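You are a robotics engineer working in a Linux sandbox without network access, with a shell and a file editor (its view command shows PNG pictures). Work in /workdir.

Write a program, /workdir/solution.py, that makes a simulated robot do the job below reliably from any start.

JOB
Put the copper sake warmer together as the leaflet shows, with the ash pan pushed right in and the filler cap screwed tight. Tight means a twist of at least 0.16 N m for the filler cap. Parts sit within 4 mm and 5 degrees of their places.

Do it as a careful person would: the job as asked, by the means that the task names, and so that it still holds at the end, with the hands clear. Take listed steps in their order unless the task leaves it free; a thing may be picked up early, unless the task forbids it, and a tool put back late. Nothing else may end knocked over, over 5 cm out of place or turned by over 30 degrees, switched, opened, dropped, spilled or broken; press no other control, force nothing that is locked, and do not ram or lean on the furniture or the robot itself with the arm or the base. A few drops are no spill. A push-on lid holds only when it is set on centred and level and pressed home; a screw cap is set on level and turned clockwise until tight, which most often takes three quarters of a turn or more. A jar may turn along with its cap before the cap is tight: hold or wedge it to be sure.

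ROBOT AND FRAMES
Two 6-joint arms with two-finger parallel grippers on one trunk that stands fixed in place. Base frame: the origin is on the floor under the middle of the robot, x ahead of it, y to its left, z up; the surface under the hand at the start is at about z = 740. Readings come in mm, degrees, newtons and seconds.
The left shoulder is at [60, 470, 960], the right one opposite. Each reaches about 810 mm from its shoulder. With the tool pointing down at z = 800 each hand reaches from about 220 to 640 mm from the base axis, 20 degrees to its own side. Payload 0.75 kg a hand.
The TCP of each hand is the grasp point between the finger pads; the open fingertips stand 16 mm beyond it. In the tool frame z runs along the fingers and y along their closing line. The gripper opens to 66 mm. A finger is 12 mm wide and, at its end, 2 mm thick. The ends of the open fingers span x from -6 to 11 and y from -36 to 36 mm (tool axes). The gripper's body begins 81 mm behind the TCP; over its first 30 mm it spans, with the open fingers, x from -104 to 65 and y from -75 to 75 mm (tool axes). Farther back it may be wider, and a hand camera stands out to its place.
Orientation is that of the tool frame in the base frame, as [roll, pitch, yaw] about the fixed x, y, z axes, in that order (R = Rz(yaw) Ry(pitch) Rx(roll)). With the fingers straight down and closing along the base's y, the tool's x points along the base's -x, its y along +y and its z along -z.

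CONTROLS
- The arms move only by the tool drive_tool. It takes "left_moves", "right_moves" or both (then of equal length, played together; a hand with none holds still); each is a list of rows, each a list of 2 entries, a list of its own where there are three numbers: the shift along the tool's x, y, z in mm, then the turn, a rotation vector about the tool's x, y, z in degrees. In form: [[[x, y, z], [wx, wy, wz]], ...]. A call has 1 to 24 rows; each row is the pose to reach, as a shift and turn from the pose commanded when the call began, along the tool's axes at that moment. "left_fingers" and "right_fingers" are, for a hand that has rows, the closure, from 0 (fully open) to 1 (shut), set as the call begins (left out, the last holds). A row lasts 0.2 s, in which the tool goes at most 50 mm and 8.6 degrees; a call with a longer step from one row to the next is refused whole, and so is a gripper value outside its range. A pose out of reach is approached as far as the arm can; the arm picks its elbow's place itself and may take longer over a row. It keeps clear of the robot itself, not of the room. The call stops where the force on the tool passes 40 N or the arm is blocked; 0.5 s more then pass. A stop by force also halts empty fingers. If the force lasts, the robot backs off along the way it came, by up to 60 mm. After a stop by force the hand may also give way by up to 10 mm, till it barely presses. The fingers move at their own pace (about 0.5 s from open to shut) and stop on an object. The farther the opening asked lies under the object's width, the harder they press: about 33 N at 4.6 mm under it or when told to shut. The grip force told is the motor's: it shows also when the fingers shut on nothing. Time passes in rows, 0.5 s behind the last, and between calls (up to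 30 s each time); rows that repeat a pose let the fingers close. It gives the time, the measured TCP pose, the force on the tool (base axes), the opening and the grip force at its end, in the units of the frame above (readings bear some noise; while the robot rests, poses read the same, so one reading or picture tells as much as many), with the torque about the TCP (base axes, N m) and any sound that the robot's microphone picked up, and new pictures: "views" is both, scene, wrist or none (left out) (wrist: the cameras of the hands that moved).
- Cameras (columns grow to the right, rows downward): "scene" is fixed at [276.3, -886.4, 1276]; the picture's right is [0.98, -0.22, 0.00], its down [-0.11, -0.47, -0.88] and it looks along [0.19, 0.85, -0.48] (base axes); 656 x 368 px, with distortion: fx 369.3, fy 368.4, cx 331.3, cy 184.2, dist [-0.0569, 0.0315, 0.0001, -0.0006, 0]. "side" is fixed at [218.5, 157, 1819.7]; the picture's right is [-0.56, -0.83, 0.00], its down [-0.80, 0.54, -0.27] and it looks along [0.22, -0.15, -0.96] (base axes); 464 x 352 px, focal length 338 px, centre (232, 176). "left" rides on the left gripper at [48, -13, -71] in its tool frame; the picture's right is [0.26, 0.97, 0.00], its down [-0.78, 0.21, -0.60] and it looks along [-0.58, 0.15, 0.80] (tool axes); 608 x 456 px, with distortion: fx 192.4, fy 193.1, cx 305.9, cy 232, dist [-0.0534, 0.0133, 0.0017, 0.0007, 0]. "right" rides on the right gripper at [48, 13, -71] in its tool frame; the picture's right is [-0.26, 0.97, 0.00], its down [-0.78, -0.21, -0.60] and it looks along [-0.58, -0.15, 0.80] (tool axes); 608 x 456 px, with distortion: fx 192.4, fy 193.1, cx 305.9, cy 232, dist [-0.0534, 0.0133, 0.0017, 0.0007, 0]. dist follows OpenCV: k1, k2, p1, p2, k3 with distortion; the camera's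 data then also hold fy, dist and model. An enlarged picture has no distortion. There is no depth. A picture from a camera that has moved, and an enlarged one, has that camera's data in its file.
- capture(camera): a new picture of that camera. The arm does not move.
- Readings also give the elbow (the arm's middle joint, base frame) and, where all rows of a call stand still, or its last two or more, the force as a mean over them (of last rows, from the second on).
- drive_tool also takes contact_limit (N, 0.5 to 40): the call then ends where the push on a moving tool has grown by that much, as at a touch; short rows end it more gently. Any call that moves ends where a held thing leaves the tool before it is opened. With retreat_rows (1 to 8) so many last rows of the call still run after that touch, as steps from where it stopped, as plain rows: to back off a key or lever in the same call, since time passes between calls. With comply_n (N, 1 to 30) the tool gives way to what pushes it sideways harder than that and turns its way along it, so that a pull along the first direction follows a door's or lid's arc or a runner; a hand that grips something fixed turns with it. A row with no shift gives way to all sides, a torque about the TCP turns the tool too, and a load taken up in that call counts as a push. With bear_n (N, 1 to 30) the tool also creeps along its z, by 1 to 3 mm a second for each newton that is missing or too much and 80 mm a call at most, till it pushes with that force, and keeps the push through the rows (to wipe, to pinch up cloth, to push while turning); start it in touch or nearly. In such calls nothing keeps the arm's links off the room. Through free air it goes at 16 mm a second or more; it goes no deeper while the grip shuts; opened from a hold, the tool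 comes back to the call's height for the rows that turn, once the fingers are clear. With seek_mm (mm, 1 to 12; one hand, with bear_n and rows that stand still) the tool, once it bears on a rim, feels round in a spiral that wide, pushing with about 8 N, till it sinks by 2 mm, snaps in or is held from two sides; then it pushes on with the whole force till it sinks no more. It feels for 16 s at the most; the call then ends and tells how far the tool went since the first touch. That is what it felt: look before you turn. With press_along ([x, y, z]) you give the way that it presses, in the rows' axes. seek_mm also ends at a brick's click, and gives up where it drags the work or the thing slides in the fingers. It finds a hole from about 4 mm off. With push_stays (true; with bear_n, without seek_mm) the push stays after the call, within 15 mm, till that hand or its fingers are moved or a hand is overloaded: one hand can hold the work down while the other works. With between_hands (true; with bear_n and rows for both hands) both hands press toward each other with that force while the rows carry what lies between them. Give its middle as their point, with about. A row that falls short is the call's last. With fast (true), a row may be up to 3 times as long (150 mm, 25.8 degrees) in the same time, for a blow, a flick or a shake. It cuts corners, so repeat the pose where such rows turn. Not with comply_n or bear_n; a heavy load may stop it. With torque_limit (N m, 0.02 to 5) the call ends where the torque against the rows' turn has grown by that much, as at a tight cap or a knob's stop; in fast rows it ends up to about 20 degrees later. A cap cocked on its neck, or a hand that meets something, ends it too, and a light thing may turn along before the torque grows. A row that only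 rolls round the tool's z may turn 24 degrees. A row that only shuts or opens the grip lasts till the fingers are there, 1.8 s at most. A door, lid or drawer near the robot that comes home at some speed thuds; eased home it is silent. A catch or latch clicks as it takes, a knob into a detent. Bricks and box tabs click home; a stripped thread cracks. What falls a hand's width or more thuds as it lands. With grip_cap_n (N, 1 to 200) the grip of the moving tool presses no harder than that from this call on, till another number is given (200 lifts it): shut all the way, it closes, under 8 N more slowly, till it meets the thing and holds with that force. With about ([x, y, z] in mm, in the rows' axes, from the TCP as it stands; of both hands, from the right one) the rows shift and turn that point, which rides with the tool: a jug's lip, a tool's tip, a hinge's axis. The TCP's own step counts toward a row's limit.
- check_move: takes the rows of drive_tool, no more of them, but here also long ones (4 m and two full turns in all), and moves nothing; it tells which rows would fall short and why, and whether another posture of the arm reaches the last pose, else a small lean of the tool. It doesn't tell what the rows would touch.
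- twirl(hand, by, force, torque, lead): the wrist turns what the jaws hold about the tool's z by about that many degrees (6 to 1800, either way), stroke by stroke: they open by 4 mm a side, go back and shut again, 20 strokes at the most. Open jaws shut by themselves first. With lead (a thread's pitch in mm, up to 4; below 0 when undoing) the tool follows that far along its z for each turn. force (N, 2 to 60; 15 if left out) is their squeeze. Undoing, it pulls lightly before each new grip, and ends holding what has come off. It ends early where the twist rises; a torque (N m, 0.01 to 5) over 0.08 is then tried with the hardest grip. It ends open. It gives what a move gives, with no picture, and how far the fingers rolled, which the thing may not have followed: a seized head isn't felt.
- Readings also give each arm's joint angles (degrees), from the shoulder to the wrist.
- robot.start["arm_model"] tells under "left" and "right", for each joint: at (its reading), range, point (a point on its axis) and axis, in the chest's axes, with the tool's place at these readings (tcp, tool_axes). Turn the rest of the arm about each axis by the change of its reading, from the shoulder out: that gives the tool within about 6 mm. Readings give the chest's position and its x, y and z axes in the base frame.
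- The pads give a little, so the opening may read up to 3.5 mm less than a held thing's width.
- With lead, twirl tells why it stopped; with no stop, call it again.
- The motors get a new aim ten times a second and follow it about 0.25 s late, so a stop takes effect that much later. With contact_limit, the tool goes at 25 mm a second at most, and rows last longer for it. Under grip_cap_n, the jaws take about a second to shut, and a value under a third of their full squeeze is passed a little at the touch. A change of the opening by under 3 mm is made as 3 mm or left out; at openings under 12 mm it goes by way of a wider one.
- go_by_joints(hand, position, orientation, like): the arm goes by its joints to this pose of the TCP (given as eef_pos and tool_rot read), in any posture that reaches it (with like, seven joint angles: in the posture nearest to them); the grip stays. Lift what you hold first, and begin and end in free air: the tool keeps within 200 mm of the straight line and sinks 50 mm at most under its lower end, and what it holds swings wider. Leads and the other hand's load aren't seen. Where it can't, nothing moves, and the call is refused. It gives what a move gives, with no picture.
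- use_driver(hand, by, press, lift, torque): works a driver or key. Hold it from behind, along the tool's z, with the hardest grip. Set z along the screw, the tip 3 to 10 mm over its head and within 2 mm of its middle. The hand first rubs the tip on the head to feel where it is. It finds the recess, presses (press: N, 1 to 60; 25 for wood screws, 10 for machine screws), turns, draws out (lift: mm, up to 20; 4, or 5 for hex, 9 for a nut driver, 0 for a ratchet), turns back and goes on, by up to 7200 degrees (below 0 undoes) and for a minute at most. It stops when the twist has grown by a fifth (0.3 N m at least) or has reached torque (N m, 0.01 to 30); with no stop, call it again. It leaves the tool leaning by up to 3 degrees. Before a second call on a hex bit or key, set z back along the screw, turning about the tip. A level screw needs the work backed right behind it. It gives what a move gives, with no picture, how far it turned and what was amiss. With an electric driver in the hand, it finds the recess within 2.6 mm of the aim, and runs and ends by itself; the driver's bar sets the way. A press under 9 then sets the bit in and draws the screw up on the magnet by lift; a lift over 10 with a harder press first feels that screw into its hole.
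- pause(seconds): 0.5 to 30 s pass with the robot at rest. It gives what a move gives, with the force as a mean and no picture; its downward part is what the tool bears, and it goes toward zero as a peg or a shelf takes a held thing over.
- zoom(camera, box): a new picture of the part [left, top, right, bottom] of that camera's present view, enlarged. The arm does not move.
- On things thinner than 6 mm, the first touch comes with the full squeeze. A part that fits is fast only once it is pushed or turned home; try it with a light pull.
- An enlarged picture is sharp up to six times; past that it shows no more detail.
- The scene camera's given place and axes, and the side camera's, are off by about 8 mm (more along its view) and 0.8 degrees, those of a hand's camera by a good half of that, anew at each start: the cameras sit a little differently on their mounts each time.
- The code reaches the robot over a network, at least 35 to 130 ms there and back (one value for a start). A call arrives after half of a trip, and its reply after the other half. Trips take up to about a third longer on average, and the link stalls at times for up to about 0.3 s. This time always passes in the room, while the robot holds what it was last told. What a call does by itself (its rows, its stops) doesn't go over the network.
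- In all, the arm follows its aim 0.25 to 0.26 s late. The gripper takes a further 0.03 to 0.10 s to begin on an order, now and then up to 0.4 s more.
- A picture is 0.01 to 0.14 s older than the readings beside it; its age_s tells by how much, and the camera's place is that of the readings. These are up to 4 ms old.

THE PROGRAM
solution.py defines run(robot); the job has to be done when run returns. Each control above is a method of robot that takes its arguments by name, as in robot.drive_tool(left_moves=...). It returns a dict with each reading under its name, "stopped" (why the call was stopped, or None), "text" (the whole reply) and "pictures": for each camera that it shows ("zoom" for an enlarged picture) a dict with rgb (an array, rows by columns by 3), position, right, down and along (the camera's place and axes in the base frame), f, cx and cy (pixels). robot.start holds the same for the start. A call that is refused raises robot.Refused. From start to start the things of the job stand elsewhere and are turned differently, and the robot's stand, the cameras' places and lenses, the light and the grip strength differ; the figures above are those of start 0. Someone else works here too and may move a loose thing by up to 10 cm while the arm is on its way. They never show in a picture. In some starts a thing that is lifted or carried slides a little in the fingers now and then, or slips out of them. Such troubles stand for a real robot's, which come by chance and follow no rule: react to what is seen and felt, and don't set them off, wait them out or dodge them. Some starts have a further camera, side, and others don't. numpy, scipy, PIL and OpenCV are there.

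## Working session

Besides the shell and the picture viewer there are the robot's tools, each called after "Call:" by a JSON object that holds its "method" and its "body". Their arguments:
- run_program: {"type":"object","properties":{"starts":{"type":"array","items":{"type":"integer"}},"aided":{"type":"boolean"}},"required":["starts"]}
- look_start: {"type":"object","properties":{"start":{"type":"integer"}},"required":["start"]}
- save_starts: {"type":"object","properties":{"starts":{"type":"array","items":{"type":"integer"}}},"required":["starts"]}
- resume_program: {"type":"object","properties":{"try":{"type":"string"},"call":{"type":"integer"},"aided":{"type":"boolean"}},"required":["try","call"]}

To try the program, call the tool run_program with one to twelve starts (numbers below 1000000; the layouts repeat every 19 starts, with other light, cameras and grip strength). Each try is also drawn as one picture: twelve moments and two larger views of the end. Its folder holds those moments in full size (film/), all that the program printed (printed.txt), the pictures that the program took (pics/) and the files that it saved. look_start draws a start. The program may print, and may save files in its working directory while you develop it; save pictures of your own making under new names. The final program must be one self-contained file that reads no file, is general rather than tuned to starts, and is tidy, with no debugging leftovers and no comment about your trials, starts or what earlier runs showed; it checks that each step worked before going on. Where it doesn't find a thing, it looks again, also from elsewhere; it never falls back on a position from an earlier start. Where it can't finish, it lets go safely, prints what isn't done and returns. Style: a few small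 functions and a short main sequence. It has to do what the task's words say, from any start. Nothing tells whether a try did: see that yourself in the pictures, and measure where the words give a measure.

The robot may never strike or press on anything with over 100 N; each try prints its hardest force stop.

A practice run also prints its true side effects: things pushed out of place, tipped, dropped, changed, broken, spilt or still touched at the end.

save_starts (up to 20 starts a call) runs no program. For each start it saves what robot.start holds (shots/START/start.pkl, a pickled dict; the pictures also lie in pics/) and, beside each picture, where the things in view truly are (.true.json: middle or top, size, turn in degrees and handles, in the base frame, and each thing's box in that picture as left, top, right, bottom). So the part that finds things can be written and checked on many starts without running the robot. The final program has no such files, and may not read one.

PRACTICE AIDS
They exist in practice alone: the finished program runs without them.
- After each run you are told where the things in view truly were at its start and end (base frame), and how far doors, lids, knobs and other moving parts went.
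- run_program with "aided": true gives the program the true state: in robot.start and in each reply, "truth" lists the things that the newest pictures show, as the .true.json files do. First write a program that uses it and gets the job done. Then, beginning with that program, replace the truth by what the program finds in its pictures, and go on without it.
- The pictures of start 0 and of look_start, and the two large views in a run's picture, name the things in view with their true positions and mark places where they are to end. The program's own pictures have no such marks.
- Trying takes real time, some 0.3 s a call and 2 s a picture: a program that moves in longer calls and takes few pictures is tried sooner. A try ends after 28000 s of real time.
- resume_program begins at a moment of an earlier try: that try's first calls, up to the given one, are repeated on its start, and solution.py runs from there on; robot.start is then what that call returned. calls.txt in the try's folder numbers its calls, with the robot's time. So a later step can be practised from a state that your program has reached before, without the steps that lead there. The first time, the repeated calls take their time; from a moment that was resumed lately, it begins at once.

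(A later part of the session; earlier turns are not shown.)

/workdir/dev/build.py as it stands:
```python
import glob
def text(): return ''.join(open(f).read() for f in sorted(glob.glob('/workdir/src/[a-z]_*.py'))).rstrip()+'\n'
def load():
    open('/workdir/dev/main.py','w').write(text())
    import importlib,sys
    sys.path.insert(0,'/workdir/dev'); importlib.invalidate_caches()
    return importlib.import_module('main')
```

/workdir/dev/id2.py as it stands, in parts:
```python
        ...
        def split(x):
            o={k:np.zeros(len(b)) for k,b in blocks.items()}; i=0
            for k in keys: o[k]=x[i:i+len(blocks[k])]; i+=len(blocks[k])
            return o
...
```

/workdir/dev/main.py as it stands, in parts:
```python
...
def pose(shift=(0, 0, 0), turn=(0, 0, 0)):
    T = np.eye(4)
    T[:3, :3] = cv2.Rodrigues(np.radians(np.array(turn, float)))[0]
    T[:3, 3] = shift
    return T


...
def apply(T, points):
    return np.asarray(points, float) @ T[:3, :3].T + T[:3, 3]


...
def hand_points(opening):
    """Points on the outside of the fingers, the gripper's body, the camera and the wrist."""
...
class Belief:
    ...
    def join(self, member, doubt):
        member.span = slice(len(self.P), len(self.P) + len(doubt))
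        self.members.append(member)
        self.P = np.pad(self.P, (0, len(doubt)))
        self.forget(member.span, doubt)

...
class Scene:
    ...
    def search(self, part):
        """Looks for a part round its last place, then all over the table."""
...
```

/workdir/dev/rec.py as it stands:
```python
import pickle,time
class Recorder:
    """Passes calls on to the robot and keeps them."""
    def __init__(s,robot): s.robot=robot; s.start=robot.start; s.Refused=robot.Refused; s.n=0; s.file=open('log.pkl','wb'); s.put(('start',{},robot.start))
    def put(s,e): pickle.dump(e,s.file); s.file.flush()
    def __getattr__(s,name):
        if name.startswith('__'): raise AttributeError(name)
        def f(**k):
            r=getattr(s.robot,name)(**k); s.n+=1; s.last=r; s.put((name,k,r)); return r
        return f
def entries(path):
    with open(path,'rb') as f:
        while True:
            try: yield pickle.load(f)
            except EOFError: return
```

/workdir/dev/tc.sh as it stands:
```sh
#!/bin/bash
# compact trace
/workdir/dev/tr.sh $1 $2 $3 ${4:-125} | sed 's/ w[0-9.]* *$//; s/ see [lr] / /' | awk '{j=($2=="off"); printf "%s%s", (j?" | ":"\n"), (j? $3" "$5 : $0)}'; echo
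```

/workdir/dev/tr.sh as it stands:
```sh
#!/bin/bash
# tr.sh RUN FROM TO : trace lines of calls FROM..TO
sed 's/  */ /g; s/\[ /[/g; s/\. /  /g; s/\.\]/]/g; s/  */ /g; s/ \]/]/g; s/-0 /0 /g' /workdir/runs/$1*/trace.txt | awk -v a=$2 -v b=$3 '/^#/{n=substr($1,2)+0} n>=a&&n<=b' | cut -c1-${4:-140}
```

```bash
cd /workdir; dev/tc.sh 039_start11 186 330 130 | grep -v hidden| awk '{k=$1" "$2" "$3; if(k!=p)print; p=k}' | cut -c1-130 | head -120
```

```text
#186 body 0.79 n621 [0.8 7.5 0.2 -0.1 0 2.5]
#186 DONE the body
#186 CHECKPOINT 2
#186 slide_in
#186 take left ash pan tilt30 hd90
#187 grip 34 -> 34.0
#188 mv l [-113 253 -38] miss [-0.9 1.5 3.5 -0.5 -0.4 -0.2] F [6 -5 2]
#189 mv l [1 -1 -149] miss [5.4 2.8 9.7 0.6 -0.9 1.7] F [-1 -2 2]
#190 ash pan 0.83 n352 [1.4 1.6 1.8 -0.1 0 -0.1]
#191 mv l [-4 -5 -48] miss [7.6 2.3 41.2 0.6 -2.1 1.3] F [1 0 -0]
#192 ash pan 0.84 n270 [1.5 -1.8 -1 -0.2 -0.2 -0.1]
#193 mv l [-8 -2 -42] miss [-1.9 -0.9 0.9 0.2 0.2 -0.6] F [-1 1 6]
#194 ash pan 0.86 n253 [0.4 0.6 0.9 0.2 0 -0.1]
#195 mv l [3 1 -1] miss [1.8 0.4 -0.2 -0.1 -0.3 0.1] F [2 -1 6]
#196 ash pan 0.87 n255 [0.3 0 0.1 0 0 -0]
#197 mv l [13 -10 -31] miss [1.9 -0.6 1.6 0.3 -0.6 -0.3] F [-5 2 7]
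#198 mv l [-2 1 -2] miss [-0.8 1.6 -0.9 0.6 0 0.3] F [2 0 5]
#199 mv l [1 -2 1] miss [2 -1.7 0.8 0.3 -0.2 0.4] F [-2 1 -11]
#200 grip 0 -> 15.3
#201 mv l [0 0 60] miss [-1.3 -4.7 1.1 -2.2 0.4 -0.5] F [-2 -2 -10]
#202 ash pan 0.86 n136 [0.5 1.1 1.2 0.3 -0.2 -0]
#202 carry ash pan
#203 mv l [0 0 93] miss [0.1 0.7 -23 -2.1 0.9 -0.4] F [1 0 -11]
#204 mv l [-16 -136 23] miss [16.1 135.6 -22.5 -5.1 0.4 -22.1] F [-2 -2 -8]
#205 mv l [-16 -136 -60] miss [16.6 134.9 60.8 -5.3 0.3 -22.1] F [-2 1 -3]
#206 grip 66 -> 65.8
#207 mv r [25 242 -35] miss [1.1 -1.5 -3.7 -1 0.6 -0.1] F [-6 -6 -2]
#208 mv r [24 244 -31] miss [0.5 0.7 -3.2 -0.6 -0.3 0.1] F [-6 -12 -2]
#209 mv r [0 -1 -117] miss [0.1 -0.3 -0.3 0 -0.1 0] F [0 2 4]
#210 body 0.92 n108 [-0.1 0.1 0.5 0.3 0.1 -0]
#211 mv l [-9 -137 -122] miss [9.3 136.1 121.6 -5.4 0 -22] F [-6 4 1]
#211 line_up ash pan body
#212 body 0.91 n66 [0 0 0 0 0 0]
#213 mv l [-10 -67 -61] miss [12.8 66.3 60.5 -2.7 -0.7 -10.9] F [-5 5 1]
#214 mv l [-11 -67 -61] miss [14 64.8 61.4 -3.2 -0.9 -10.6] F [-4 3 2]
#215 mv l [-13 -66 -61] miss [13 65 59.1 -2.7 -0.5 -11] F [-5 5 0]
#216 mv l [-13 -65 -60] miss [15.9 64.6 59 -2.8 -1.2 -10.8] F [-4 6 0]
#217 mv l [-14 -65 -60] miss [16.9 63.1 60.1 -3.3 -1.6 -10.6] F [-4 3 2]
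#218 mv l [-16 -64 -60] miss [15.6 63.7 58 -2.9 -1.1 -10.8] F [-6 4 1]
#219 mv l [-16 -64 -59] miss [19 61.7 57.9 -3.3 -1.7 -10.7] F [-4 4 1]
#220 mv l [-17 -63 -58] miss [18.2 62.4 57.6 -2.9 -1.5 -10.9] F [-7 4 0]
#221 mv l [-18 -63 -58] miss [20.9 60.3 57.9 -3.6 -2.3 -10.6] F [-5 2 3]
#222 mv l [-19 -61 -58] miss [20.9 60.6 56.6 -3.2 -2.3 -10.7] F [-3 5 2]
#223 mv l [-20 -61 -57] miss [20.6 61.3 54.6 -3 -1.8 -10.6] F [-6 4 1]
#224 mv l [-20 -61 -56] miss [22.6 58.5 56.6 -3.6 -2.7 -11] F [-5 3 2]
#225 mv l [-21 -60 -56] miss [23.4 59.9 55.6 -3.3 -2.7 -10.7] F [-4 4 3]
#226 mv l [-22 -60 -56] miss [23.1 58.8 53.6 -3.1 -2.3 -10.7] F [-5 5 1]
#227 mv l [-23 -59 -55] miss [25.1 58.1 54.8 -3.4 -3.1 -10.7] F [-4 4 2]
#228 mv l [-24 -59 -55] miss [25.3 58.1 53 -3.5 -2.8 -10.4] F [-6 4 2]
#229 mv l [-25 -58 -54] miss [25.5 57.6 52.8 -3.4 -2.8 -10.6] F [-6 5 2]
#230 mv l [-25 -58 -53] miss [27 56.5 52.8 -3.4 -3.5 -10.8] F [-5 5 2]
#231 mv l [-26 -57 -53] miss [26.7 56.5 51.9 -3.2 -3.1 -10.8] F [-5 6 2]
#232 mv l [-26 -57 -53] miss [26.7 55.1 51.2 -3.4 -3.2 -10.7] F [-4 5 3]
#233 mv l [-27 -56 -52] miss [29.1 54.2 52.8 -3.8 -4.1 -10.8] F [-3 2 3]
#234 mv l [-28 -55 -52] miss [27.3 54.1 49.6 -3.4 -3.4 -10.8] F [-4 4 3]
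#235 mv l [-28 -55 -51] miss [27.1 54.1 49 -3.3 -3.3 -11] F [-5 5 1]
#236 mv l [-27 -54 -50] miss [27 53.9 47.9 -3.2 -3.3 -11] F [-6 5 2]
#237 mv l [-27 -54 -49] miss [27.2 53 47.3 -3.4 -3.4 -11] F [-5 5 3]
#238 mv l [-27 -54 -48] miss [27.5 52.1 47.2 -3.3 -3.3 -11] F [-5 4 1]
#239 mv l [-27 -53 -48] miss [27.1 52.4 45.6 -3.1 -2.7 -11.1] F [-6 4 -1]
#240 mv l [-27 -53 -47] miss [26.9 53.1 44 -3.1 -2.7 -10.9] F [-5 5 1]
#241 mv l [-27 -53 -45] miss [28 52.5 44.3 -3 -3.2 -11.3] F [-5 4 2]
#242 mv l [-27 -53 -45] miss [27.2 51.1 43.6 -3 -2.5 -11.3] F [-6 5 0]
#243 mv l [-27 -52 -44] miss [27.2 52.1 41.8 -2.8 -2.5 -11.2] F [-5 4 3]
#244 mv l [-27 -52 -43] miss [27.1 51.9 41.8 -2.9 -2.6 -11.2] F [-4 3 3]
#245 mv l [-27 -52 -42] miss [26.5 50.2 40.5 -2.6 -2.1 -11.6] F [-6 5 1]
#246 mv l [-27 -51 -41] miss [26.9 51.7 39.9 -2.7 -2.1 -11.2] F [-5 4 2]
#247 mv l [-27 -51 -41] miss [27 51.2 39 -2.7 -2.2 -11.3] F [-5 5 2]
#248 mv l [-27 -51 -40] miss [27.5 50.9 37.8 -2.7 -2.3 -11.3] F [-4 4 3]
#249 mv l [-27 -51 -39] miss [26.1 49.2 37.1 -2.5 -1.8 -11.6] F [-6 5 -1]
#250 mv l [-27 -50 -38] miss [26.4 50.8 36.3 -2.5 -1.8 -11.4] F [-4 4 3]
#251 mv l [-27 -50 -37] miss [26.4 50.3 35.4 -2.5 -1.7 -11.4] F [-5 5 2]
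#252 mv l [-26 -50 -36] miss [25.7 50.4 34.7 -2.4 -1.5 -11.5] F [-5 4 2]
#253 mv l [-26 -50 -35] miss [25.5 49.1 33.9 -2.3 -1.2 -11.7] F [-5 5 0]
#254 mv l [-26 -50 -35] miss [25.3 50.1 32.4 -2.1 -1.1 -11.7] F [-6 4 3]
#255 mv l [-26 -50 -34] miss [26.2 49.3 32.8 -2.3 -1.2 -11.5] F [-5 5 1]
#256 mv l [-26 -50 -33] miss [26.2 50 31.5 -2.2 -1 -11.4] F [-5 5 2]
#257 mv l [-26 -50 -32] miss [26.7 48.9 31.7 -2.2 -1.1 -11.5] F [-4 4 2]
#258 mv l [-26 -49 -32] miss [26.2 48.9 31.2 -2.3 -1 -11.4] F [-5 5 3]
#259 mv l [-26 -49 -32] miss [27.2 48.5 30.6 -2.2 -1.2 -11.6] F [-4 5 2]
#260 mv l [-27 -49 -31] miss [26.8 48.3 29.6 -2.2 -1.3 -11.7] F [-5 4 4]
#261 mv l [-27 -49 -30] miss [26.3 48.3 28.7 -2.1 -1 -11.6] F [-5 4 2]
#262 mv l [-27 -48 -30] miss [26.2 47.4 28.7 -1.9 -0.5 -11.7] F [-4 4 4]
#263 mv l [-26 -48 -29] miss [26.7 47.9 28.1 -2 -1 -11.8] F [-3 3 4]
#264 mv l [-27 -48 -29] miss [25.9 47.1 26.4 -1.9 -0.4 -11.7] F [-5 5 1]
#265 mv l [-26 -47 -28] miss [26.3 48.1 26.4 -1.9 -0.5 -11.7] F [-4 3 2]
#266 mv l [-26 -48 -27] miss [26.2 47.8 26.1 -1.9 -0.5 -11.7] F [-6 4 3]
#267 mv l [-26 -48 -27] miss [26.9 47.8 24.8 -1.8 -0.5 -11.7] F [-5 4 4]
#268 mv l [-27 -48 -26] miss [27.2 47.7 24.7 -1.8 -0.5 -11.8] F [-5 6 3]
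#269 mv l [-27 -48 -25] miss [10.8 8.1 4.4 1.7 -3.1 1.9] F [-3 6 1]
#270 mv l [-38 -56 -30] miss [1.4 2 -1.4 0.5 -0.4 -0.2] F [-3 7 4]
#270 SETBACK the ash pan is not where it was
#270 recover
#271 mv l [0 0 0] miss [0.1 -0.2 0 0 0 -0] F [-2 4 3]
#272 grip 50 -> 50.2
#273 mv l [-18 4 40] miss [-0.1 0.5 0.6 0.2 -0.1 0.1] F [4 -8 -7]
#274 mv r [0 0 0] miss [0 0 -0.1 0 0 -0] F [-1 0 0]
#275 grip 66 -> 65.8
#276 mv r [-9 -14 41] miss [0.4 0.1 0.9 0.1 -0.1 -0.1] F [7 12 -4]
#277 mv r [0 0 85] miss [-1.9 -0.5 1.4 0.2 0 0.5] F [0 1 -6]
#278 mv r [-19 -234 34] miss [-0.9 0.6 0.4 0.6 -0.2 -0] F [7 7 1]
#279 mv r [-18 -234 34] miss [-0.7 0.5 -0.9 0.6 0.1 -0.1] F [-6 1 -6]
#286 ash pan 0.66 n439 [-0.8 0 0 0 0.1 0]
#286 draw_near
#286 slide_in
#286 take left ash pan tilt30 hd90
#287 grip 34 -> 34.4
#288 mv l [-80 42 -19] miss [-0.5 1.9 1.9 0 0 0.1] F [2 -10 -0]
#289 mv l [0 -2 -147] miss [0.7 -0.2 -0.4 0.4 -0.1 -0] F [0 -2 4]
#290 ash pan 0.83 n342 [1 1.6 0.9 0.1 0 0]
#291 mv l [2 -2 -39] miss [-1.2 -0.3 9.7 0 0 0.3] F [0 -1 4]
#292 ash pan 0.88 n220 [-0.2 -0.1 0.3 0 0 0]
#293 mv l [1 1 -10] miss [-1.2 -0.5 9.2 0 0 0.3] F [0 0 5]
#294 ash pan 0.87 n227 [0 0 0.1 0 0 0]
#295 mv l [1 1 -10] miss [-0.6 0 8.7 0 0 0.2] F [-1 -1 5]
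#296 ash pan 0.88 n226 [0 0.1 0.1 0 0 -0]
#297 mv l [18 -3 -40] miss [-15.4 0.7 35.4 -0.4 -0.3 0.2] F [-4 7 5]
#298 mv l [15 -1 -35] miss [-15.4 0.5 35.5 -0.4 -0.3 0.2] F [-3 5 4]
#299 mv l [15 0 -36] miss [-15.3 0.3 35.5 -0.4 -0.3 0.2] F [-2 6 5]
```

```bash
cd /workdir; cat > /tmp/a4.py <<'E'
import sys; sys.path.insert(0,'/workdir/dev')
import rec,glob,numpy as np
run=glob.glob('/workdir/runs/%s*'%sys.argv[1])[0]; ns=[int(a) for a in sys.argv[3:]]; h=sys.argv[2]
for i,(n,k,r) in enumerate(rec.entries(run+'/log.pkl')):
    if i==0 and 0 in ns: print([(a,b) for a,b in zip(r['arm_model'][h]['at'],r['arm_model'][h]['range'])])
    elif i in ns: print(i,n,r[h+'_eef_pos'],r[h+'_tool_rot'],'J',r[h+'_joint angles'],'\n    ',r['stopped'],'|',' / '.join(l for l in r['text'].split('\n') if not l.startswith(('left_','right_','chest','clock')))[:500])
    if i>max(ns): break
E
python3 /tmp/a4.py 039_start11 left 0 188 189 191 193 197 201 203 204 205 268 269 291 297
```

```text
[(52.8, [-175.0, 175.0]), (20.89, [-104.0, 70.0]), (0.0, [0.0, 0.0]), (64.26, [2.0, 178.0]), (0.11, [-175.0, 175.0]), (95.76, [-105.0, 126.0]), (52.52, [-175.0, 175.0])]
188 drive_tool [289.0, 293.0, 982.7] [175.4, 32.1, 139.4] J [41.1, -30.4, 0.0, 139.4, -7.8, 39.3, 6.5] 
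     None | left joints allow a turn about the tool's z of: [180.0, -170.0] / stops so far: 2
189 drive_tool [286.3, 286.7, 842.7] [177.1, 31.1, 139.7] J [41.4, -6.7, 0.0, 153.6, -58.6, 4.1, 59.5] 
     None | left hand out of reach, approached as far as the arm can: row 7 (row 7: the arm can't take that pose from this posture; short by 8.0 mm and 0.0 degrees) / left joints allow a turn about the tool's z of: [250.0, -120.0] / stops so far: 2
191 drive_tool [286.6, 284.5, 834.8] [177.0, 31.2, 138.7] J [41.4, -4.4, 0.0, 153.7, -98.7, 3.1, 98.7] 
     None | left hand out of reach, approached as far as the arm can: row 2 (row 2: the arm can't take that pose from this posture; short by 8.0 mm and 0.0 degrees) / left joints allow a turn about the tool's z of: [290.0, -80.0] / stops so far: 2
193 drive_tool [273.9, 287.9, 791.6] [178.5, 27.8, 138.0] J [41.3, 6.0, 0.0, 155.0, -172.4, 8.9, 171.8] 
     None | left joints allow a turn about the tool's z of: [20.0, 0.0] / stops so far: 2
197 drive_tool [291.4, 275.8, 762.2] [178.3, 28.6, 138.0] J [40.7, 16.5, 0.0, 151.1, -176.1, 16.2, 175.1] 
     None | left joints allow a turn about the tool's z of: [90.0, 0.0] / stops so far: 2
201 drive_tool [292.1, 271.4, 822.0] [179.6, 29.6, 138.8] J [40.7, 0.7, 0.0, 150.7, -169.2, 1.0, 168.7] 
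     None | left joints allow a turn about the tool's z of: [0.0, 0.0] / stops so far: 2
203 drive_tool [294.0, 275.4, 890.9] [-179.3, 29.9, 140.0] J [38.9, -14.5, 0.0, 146.6, -175.9, -18.1, 175.2] 
     None | left hand out of reach, approached as far as the arm can: row 4 (row 4: joint 4, 6 at its end (1 is at the shoulder); short by 12.0 mm and 3.0 degrees) / left joints allow a turn about the tool's z of: [350.0, 0.0] / stops so far: 2
204 drive_tool [294.5, 274.9, 891.4] [-178.7, 29.9, 141.1] J [38.9, -14.5, 0.0, 146.5, -175.9, -18.1, 176.1] 
     None | left hand out of reach, approached as far as the arm can: row 1 (row 1: joint 4, 6 at its end (1 is at the shoulder); short by 11.0 mm and 2.0 degrees) / left joints allow a turn about the tool's z of: [350.0, 0.0] / stops so far: 2
205 drive_tool [294.9, 274.2, 892.1] [-178.5, 30.1, 141.2] J [38.8, -14.5, 0.0, 146.4, -175.2, -18.1, 175.5] 
     None | left hand out of reach, approached as far as the arm can: row 1 (row 1: joint 4, 6 at its end (1 is at the shoulder); short by 12.0 mm and 2.0 degrees) / left joints allow a turn about the tool's z of: [350.0, 0.0] / stops so far: 2
268 drive_tool [329.0, 231.2, 822.4] [-179.9, 30.7, 138.4] J [41.6, 7.8, 0.0, 140.4, -176.6, -1.2, 176.5] 
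     None | left hand out of reach, approached as far as the arm can: row 2 (row 2: joint 4, 6 at its end (1 is at the shoulder); short by 4.0 mm and 1.0 degrees) / left joints allow a turn about the tool's z of: [350.0, -350.0] / stops so far: 2
269 drive_tool [314.3, 182.0, 805.3] [177.0, 33.5, 149.4] J [57.3, 15.7, 0.0, 134.8, -89.2, 17.1, 112.2] 
     None | left joints allow a turn about the tool's z of: [140.0, -60.0] / stops so far: 2
291 drive_tool [259.1, 128.6, 804.9] [179.8, 31.5, 161.5] J [72.1, 19.4, 0.0, 126.4, -61.9, 28.6, 107.8] 
     None | left hand out of reach, approached as far as the arm can: row 4 (row 4: the arm would meet the robot's body; short by 5.0 mm and 0.0 degrees) / left joints allow a turn about the tool's z of: [40.0, -50.0] / stops so far: 2
297 drive_tool [261.8, 126.0, 800.1] [-179.8, 31.8, 161.6] J [71.8, 20.6, 0.0, 125.9, -63.8, 27.9, 109.6] 
     None | left hand out of reach, approached as far as the arm can: row 3 (row 3: the arm would meet the robot's body; short by 11.0 mm and 0.0 degrees) / left joints allow a turn about the tool's z of: [30.0, -50.0] / stops so far: 2
```

```bash
cd /workdir; grep -h "stopped" runs/039*/trace.txt runs/04*/trace.txt | cut -c1-330 | head; python3 /tmp/a4.py 041_start10 left 118 119 120 121 125 128 137 149 164 179 | grep -v None; dev/tc.sh 039_start11 26 186 110 | grep -v "^#[0-9]* mv\|hidden\|grip\|0\.[6-9][0-9] n" | head -40
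```

```text
#128   mv l [-97. -36.  -2.] miss [47.5 24.8  2.   1.4 -4.   0.5] F [-12.   9.  -0.] w9.2 stopped in row 10 (left hand): the arm was blocked; the commanded pose is now the measured one [-6.19 -1.98  6.99]
#122   mv r [-64.  48.  -1.] miss [ 26.9 -20.2  -0.1  -0.5   0.3  -2.2] F [-7. -3.  0.] w7.9 stopped in row 11 (right hand): the arm was blocked; the commanded pose is now the measured one [-5.09  4.05  6.99]
#123   mv r [-90.  70.   0.] miss [ 61.6 -49.   -0.9  -0.3  -0.1   0.9] F [-11.  -4.   1.] w7.9 stopped in row 9 (right hand): the arm was blocked; the commanded pose is now the measured one [-5.09  4.05  6.99]
118 drive_tool [304.5, 191.6, 915.7] [-175.6, 28.9, 163.6] J [56.5, -3.9, 0.0, 129.2, -28.0, 32.3, 59.7] 
119 drive_tool [301.4, 186.8, 837.9] [-174.5, 28.6, 163.6] J [56.9, 7.8, 0.0, 134.3, -49.5, 18.2, 83.9] 
120 drive_tool [301.2, 187.1, 837.6] [-174.6, 28.6, 163.6] J [56.9, 7.8, 0.0, 134.3, -49.5, 18.1, 83.9] 
121 drive_tool [300.7, 187.7, 837.0] [-174.6, 28.5, 163.5] J [56.9, 7.9, 0.0, 134.4, -49.5, 18.1, 83.9] 
125 drive_tool [308.7, 183.7, 778.3] [-174.7, 28.1, 163.9] J [56.0, 19.9, 0.0, 133.4, -84.6, 13.3, 120.0] 
128 drive_tool [316.1, 183.8, 774.4] [-175.1, 30.7, 164.5] J [56.1, 21.5, 0.0, 133.5, -97.9, 15.5, 133.6] 
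137 drive_tool [324.4, 180.4, 775.9] [-175.4, 31.4, 164.2] J [55.5, 22.0, 0.0, 132.1, -97.3, 15.7, 132.0] 
149 drive_tool [325.7, 178.4, 774.5] [-175.5, 30.7, 164.4] J [55.4, 22.5, 0.0, 131.2, -93.0, 15.4, 128.0] 
164 drive_tool [352.5, 169.9, 776.4] [-176.0, 31.5, 163.6] J [52.6, 24.4, 0.0, 126.6, -87.8, 14.5, 119.1] 
179 drive_tool [418.9, 141.1, 778.2] [-174.2, 31.9, 164.8] J [47.0, 30.9, 0.0, 112.2, -60.4, 12.7, 86.8] 

#26 beaker 0.57 n236 [0.1 -0.1 0.1 0 0 -0]
#26 beaker 0.48 n235 [-0.1 -0.4 -0.3 0 0 -0]
#26 DONE finding the parts
#26 CHECKPOINT 1
#26 draw_near
#26 set_aside ash pan
#26 take left ash pan tilt10 hd90
#37 carry ash pan
#46 set_aside beaker lid
#46 take right beaker lid tilt15 hd30
#59 carry beaker lid
#68 set_aside beaker lid
#68 take right beaker lid tilt15 hd45
#79 carry beaker lid
#88 set_aside filler cap
#88 take right filler cap tilt15 hd45
#101 carry filler cap
#110 take right body tilt35 hd-180
#129 take right body tilt25 hd-180
#145 set_aside briquette
#145 take left briquette tilt15 hd-60
#158 carry briquette
#167 take left body tilt20 hd90
#186 DONE the body
#186 CHECKPOINT 2
#186 slide_in
#186 take left ash pan tilt30 hd90
```

```bash
cd /workdir; du -sh runs; df -h . | tail -1; cat > /tmp/a5.py <<'E'
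import sys; sys.path.insert(0,'/workdir/dev')
from dbg import *
import rec,glob,re,collections
rows=[]; why=collections.Counter()
for run in sorted(glob.glob('/workdir/runs/0*')):
    try:
      for i,(n,k,r) in enumerate(rec.entries(run+'/log.pkl')):
        if n!='drive_tool': continue
        for h in ('left','right'):
            if h+'_moves' not in k: continue
            T=pose(r[h+'_eef_pos']); T[:3,:3]=Rotation.from_euler('xyz',r[h+'_tool_rot'],degrees=True).as_matrix()
            P=apply(T,hand_points(r[h+'_width'])); d=np.maximum(P[:,0]-170,P[:,2]-840)
            m=re.search(r'\(row \d+: ([^;(]*)',r['text'])
            if m: why[m.group(1)]+=1
            hit=bool(m and 'meet' in m.group(1))
            if hit or d.min()<25: rows.append((round(d.min(),1),hit,run[-12:],i,h,P[d.argmin()].round(0),m.group(1) if m else ''))
    except FileNotFoundError: pass
print(why)
for r in sorted(rows,key=lambda r:r[0])[:40]: print(*r)
print([r[:4] for r in rows if r[1] and r[0]>20])
E
python3 /tmp/a5.py
```

```text
2.4G	runs
/dev/vda        252G  4.3G   77G   6% /Traceback (most recent call last):
  File "/tmp/a5.py", line 7, in <module>
    for i,(n,k,r) in enumerate(rec.entries(run+'/log.pkl')):
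          ^^^^^^^
ValueError: too many values to unpack (expected 3)
```

```bash
cd /workdir; sed -i "s#runs/0\*#runs/0[1-9]*#; s/except FileNotFoundError/except (FileNotFoundError,ValueError)/" /tmp/a5.py; python3 /tmp/a5.py
```

```text
Counter({'joint 4, 6 at its end ': 60, "the arm would meet the robot's body": 21, "the arm can't take that pose from this posture": 6, 'joint 2 at its end ': 4})
-7.5 True /039_start11 291 left [162. 134. 827.] the arm would meet the robot's body
-7.5 True /039_start11 293 left [162. 134. 827.] the arm would meet the robot's body
-7.0 True /039_start11 295 left [163. 135. 827.] the arm would meet the robot's body
-7.0 True /039_start11 331 left [163. 135. 826.] the arm would meet the robot's body
-6.9 True /039_start11 327 left [163. 135. 827.] the arm would meet the robot's body
-6.9 True /039_start11 329 left [163. 135. 827.] the arm would meet the robot's body
-5.1 True /039_start11 333 left [165. 132. 823.] the arm would meet the robot's body
-5.1 True /039_start11 334 left [165. 132. 822.] the arm would meet the robot's body
-5.0 True /039_start11 335 left [165. 132. 822.] the arm would meet the robot's body
-4.9 True /039_start11 297 left [165. 132. 822.] the arm would meet the robot's body
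-4.9 True /039_start11 298 left [165. 132. 822.] the arm would meet the robot's body
-4.8 True /039_start11 299 left [165. 132. 822.] the arm would meet the robot's body
-4.6 False /039_start11 300 left [165. 131. 822.] 
-4.5 False /039_start11 301 left [166. 131. 822.] 
-4.5 False /039_start11 302 left [165. 131. 822.] 
-4.4 True /039_start11 311 left [166. 135. 826.] the arm would meet the robot's body
-4.4 True /039_start11 313 left [166. 135. 825.] the arm would meet the robot's body
-4.3 True /039_start11 309 left [166. 135. 827.] the arm would meet the robot's body
-3.7 False /039_start11 336 left [166. 129. 823.] 
-2.7 False s/014_start4 42 left [167. 321. 821.] 
-2.4 False s/014_start4 43 left [168. 321. 821.] 
-2.3 False /039_start11 273 left [168. 137. 838.] 
-1.8 False s/014_start4 44 left [168. 321. 820.] 
-1.8 True /039_start11 315 left [168. 133. 822.] the arm would meet the robot's body
-1.7 False /039_start11 318 left [168. 132. 821.] 
-1.6 True /039_start11 316 left [168. 133. 821.] the arm would meet the robot's body
-1.6 False /039_start11 319 left [168. 132. 821.] 
-1.5 True /039_start11 317 left [168. 132. 821.] the arm would meet the robot's body
-1.5 False /039_start11 320 left [169. 132. 821.] 
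-0.1 False /039_start11 270 left [170. 138. 820.] 
0.0 False /039_start11 271 left [170. 138. 820.] 
0.1 False /039_start11 272 left [170. 137. 820.] 
1.0 False s/015_start4 44 left [171. 274. 836.] 
2.4 False s/015_start4 106 right [172. -71. 834.] 
2.5 False s/015_start4 105 right [172. -71. 834.] 
2.6 False s/015_start4 104 right [173. -71. 834.] 
3.7 False s/014_start4 40 left [162. 322. 844.] 
4.1 True s/016_start4 5 left [174. 283. 840.] the arm would meet the robot's body
6.5 False s/015_start4 43 left [177. 281. 836.] 
6.8 True s/015_start4 42 left [177. 280. 837.] the arm would meet the robot's body
[]
```

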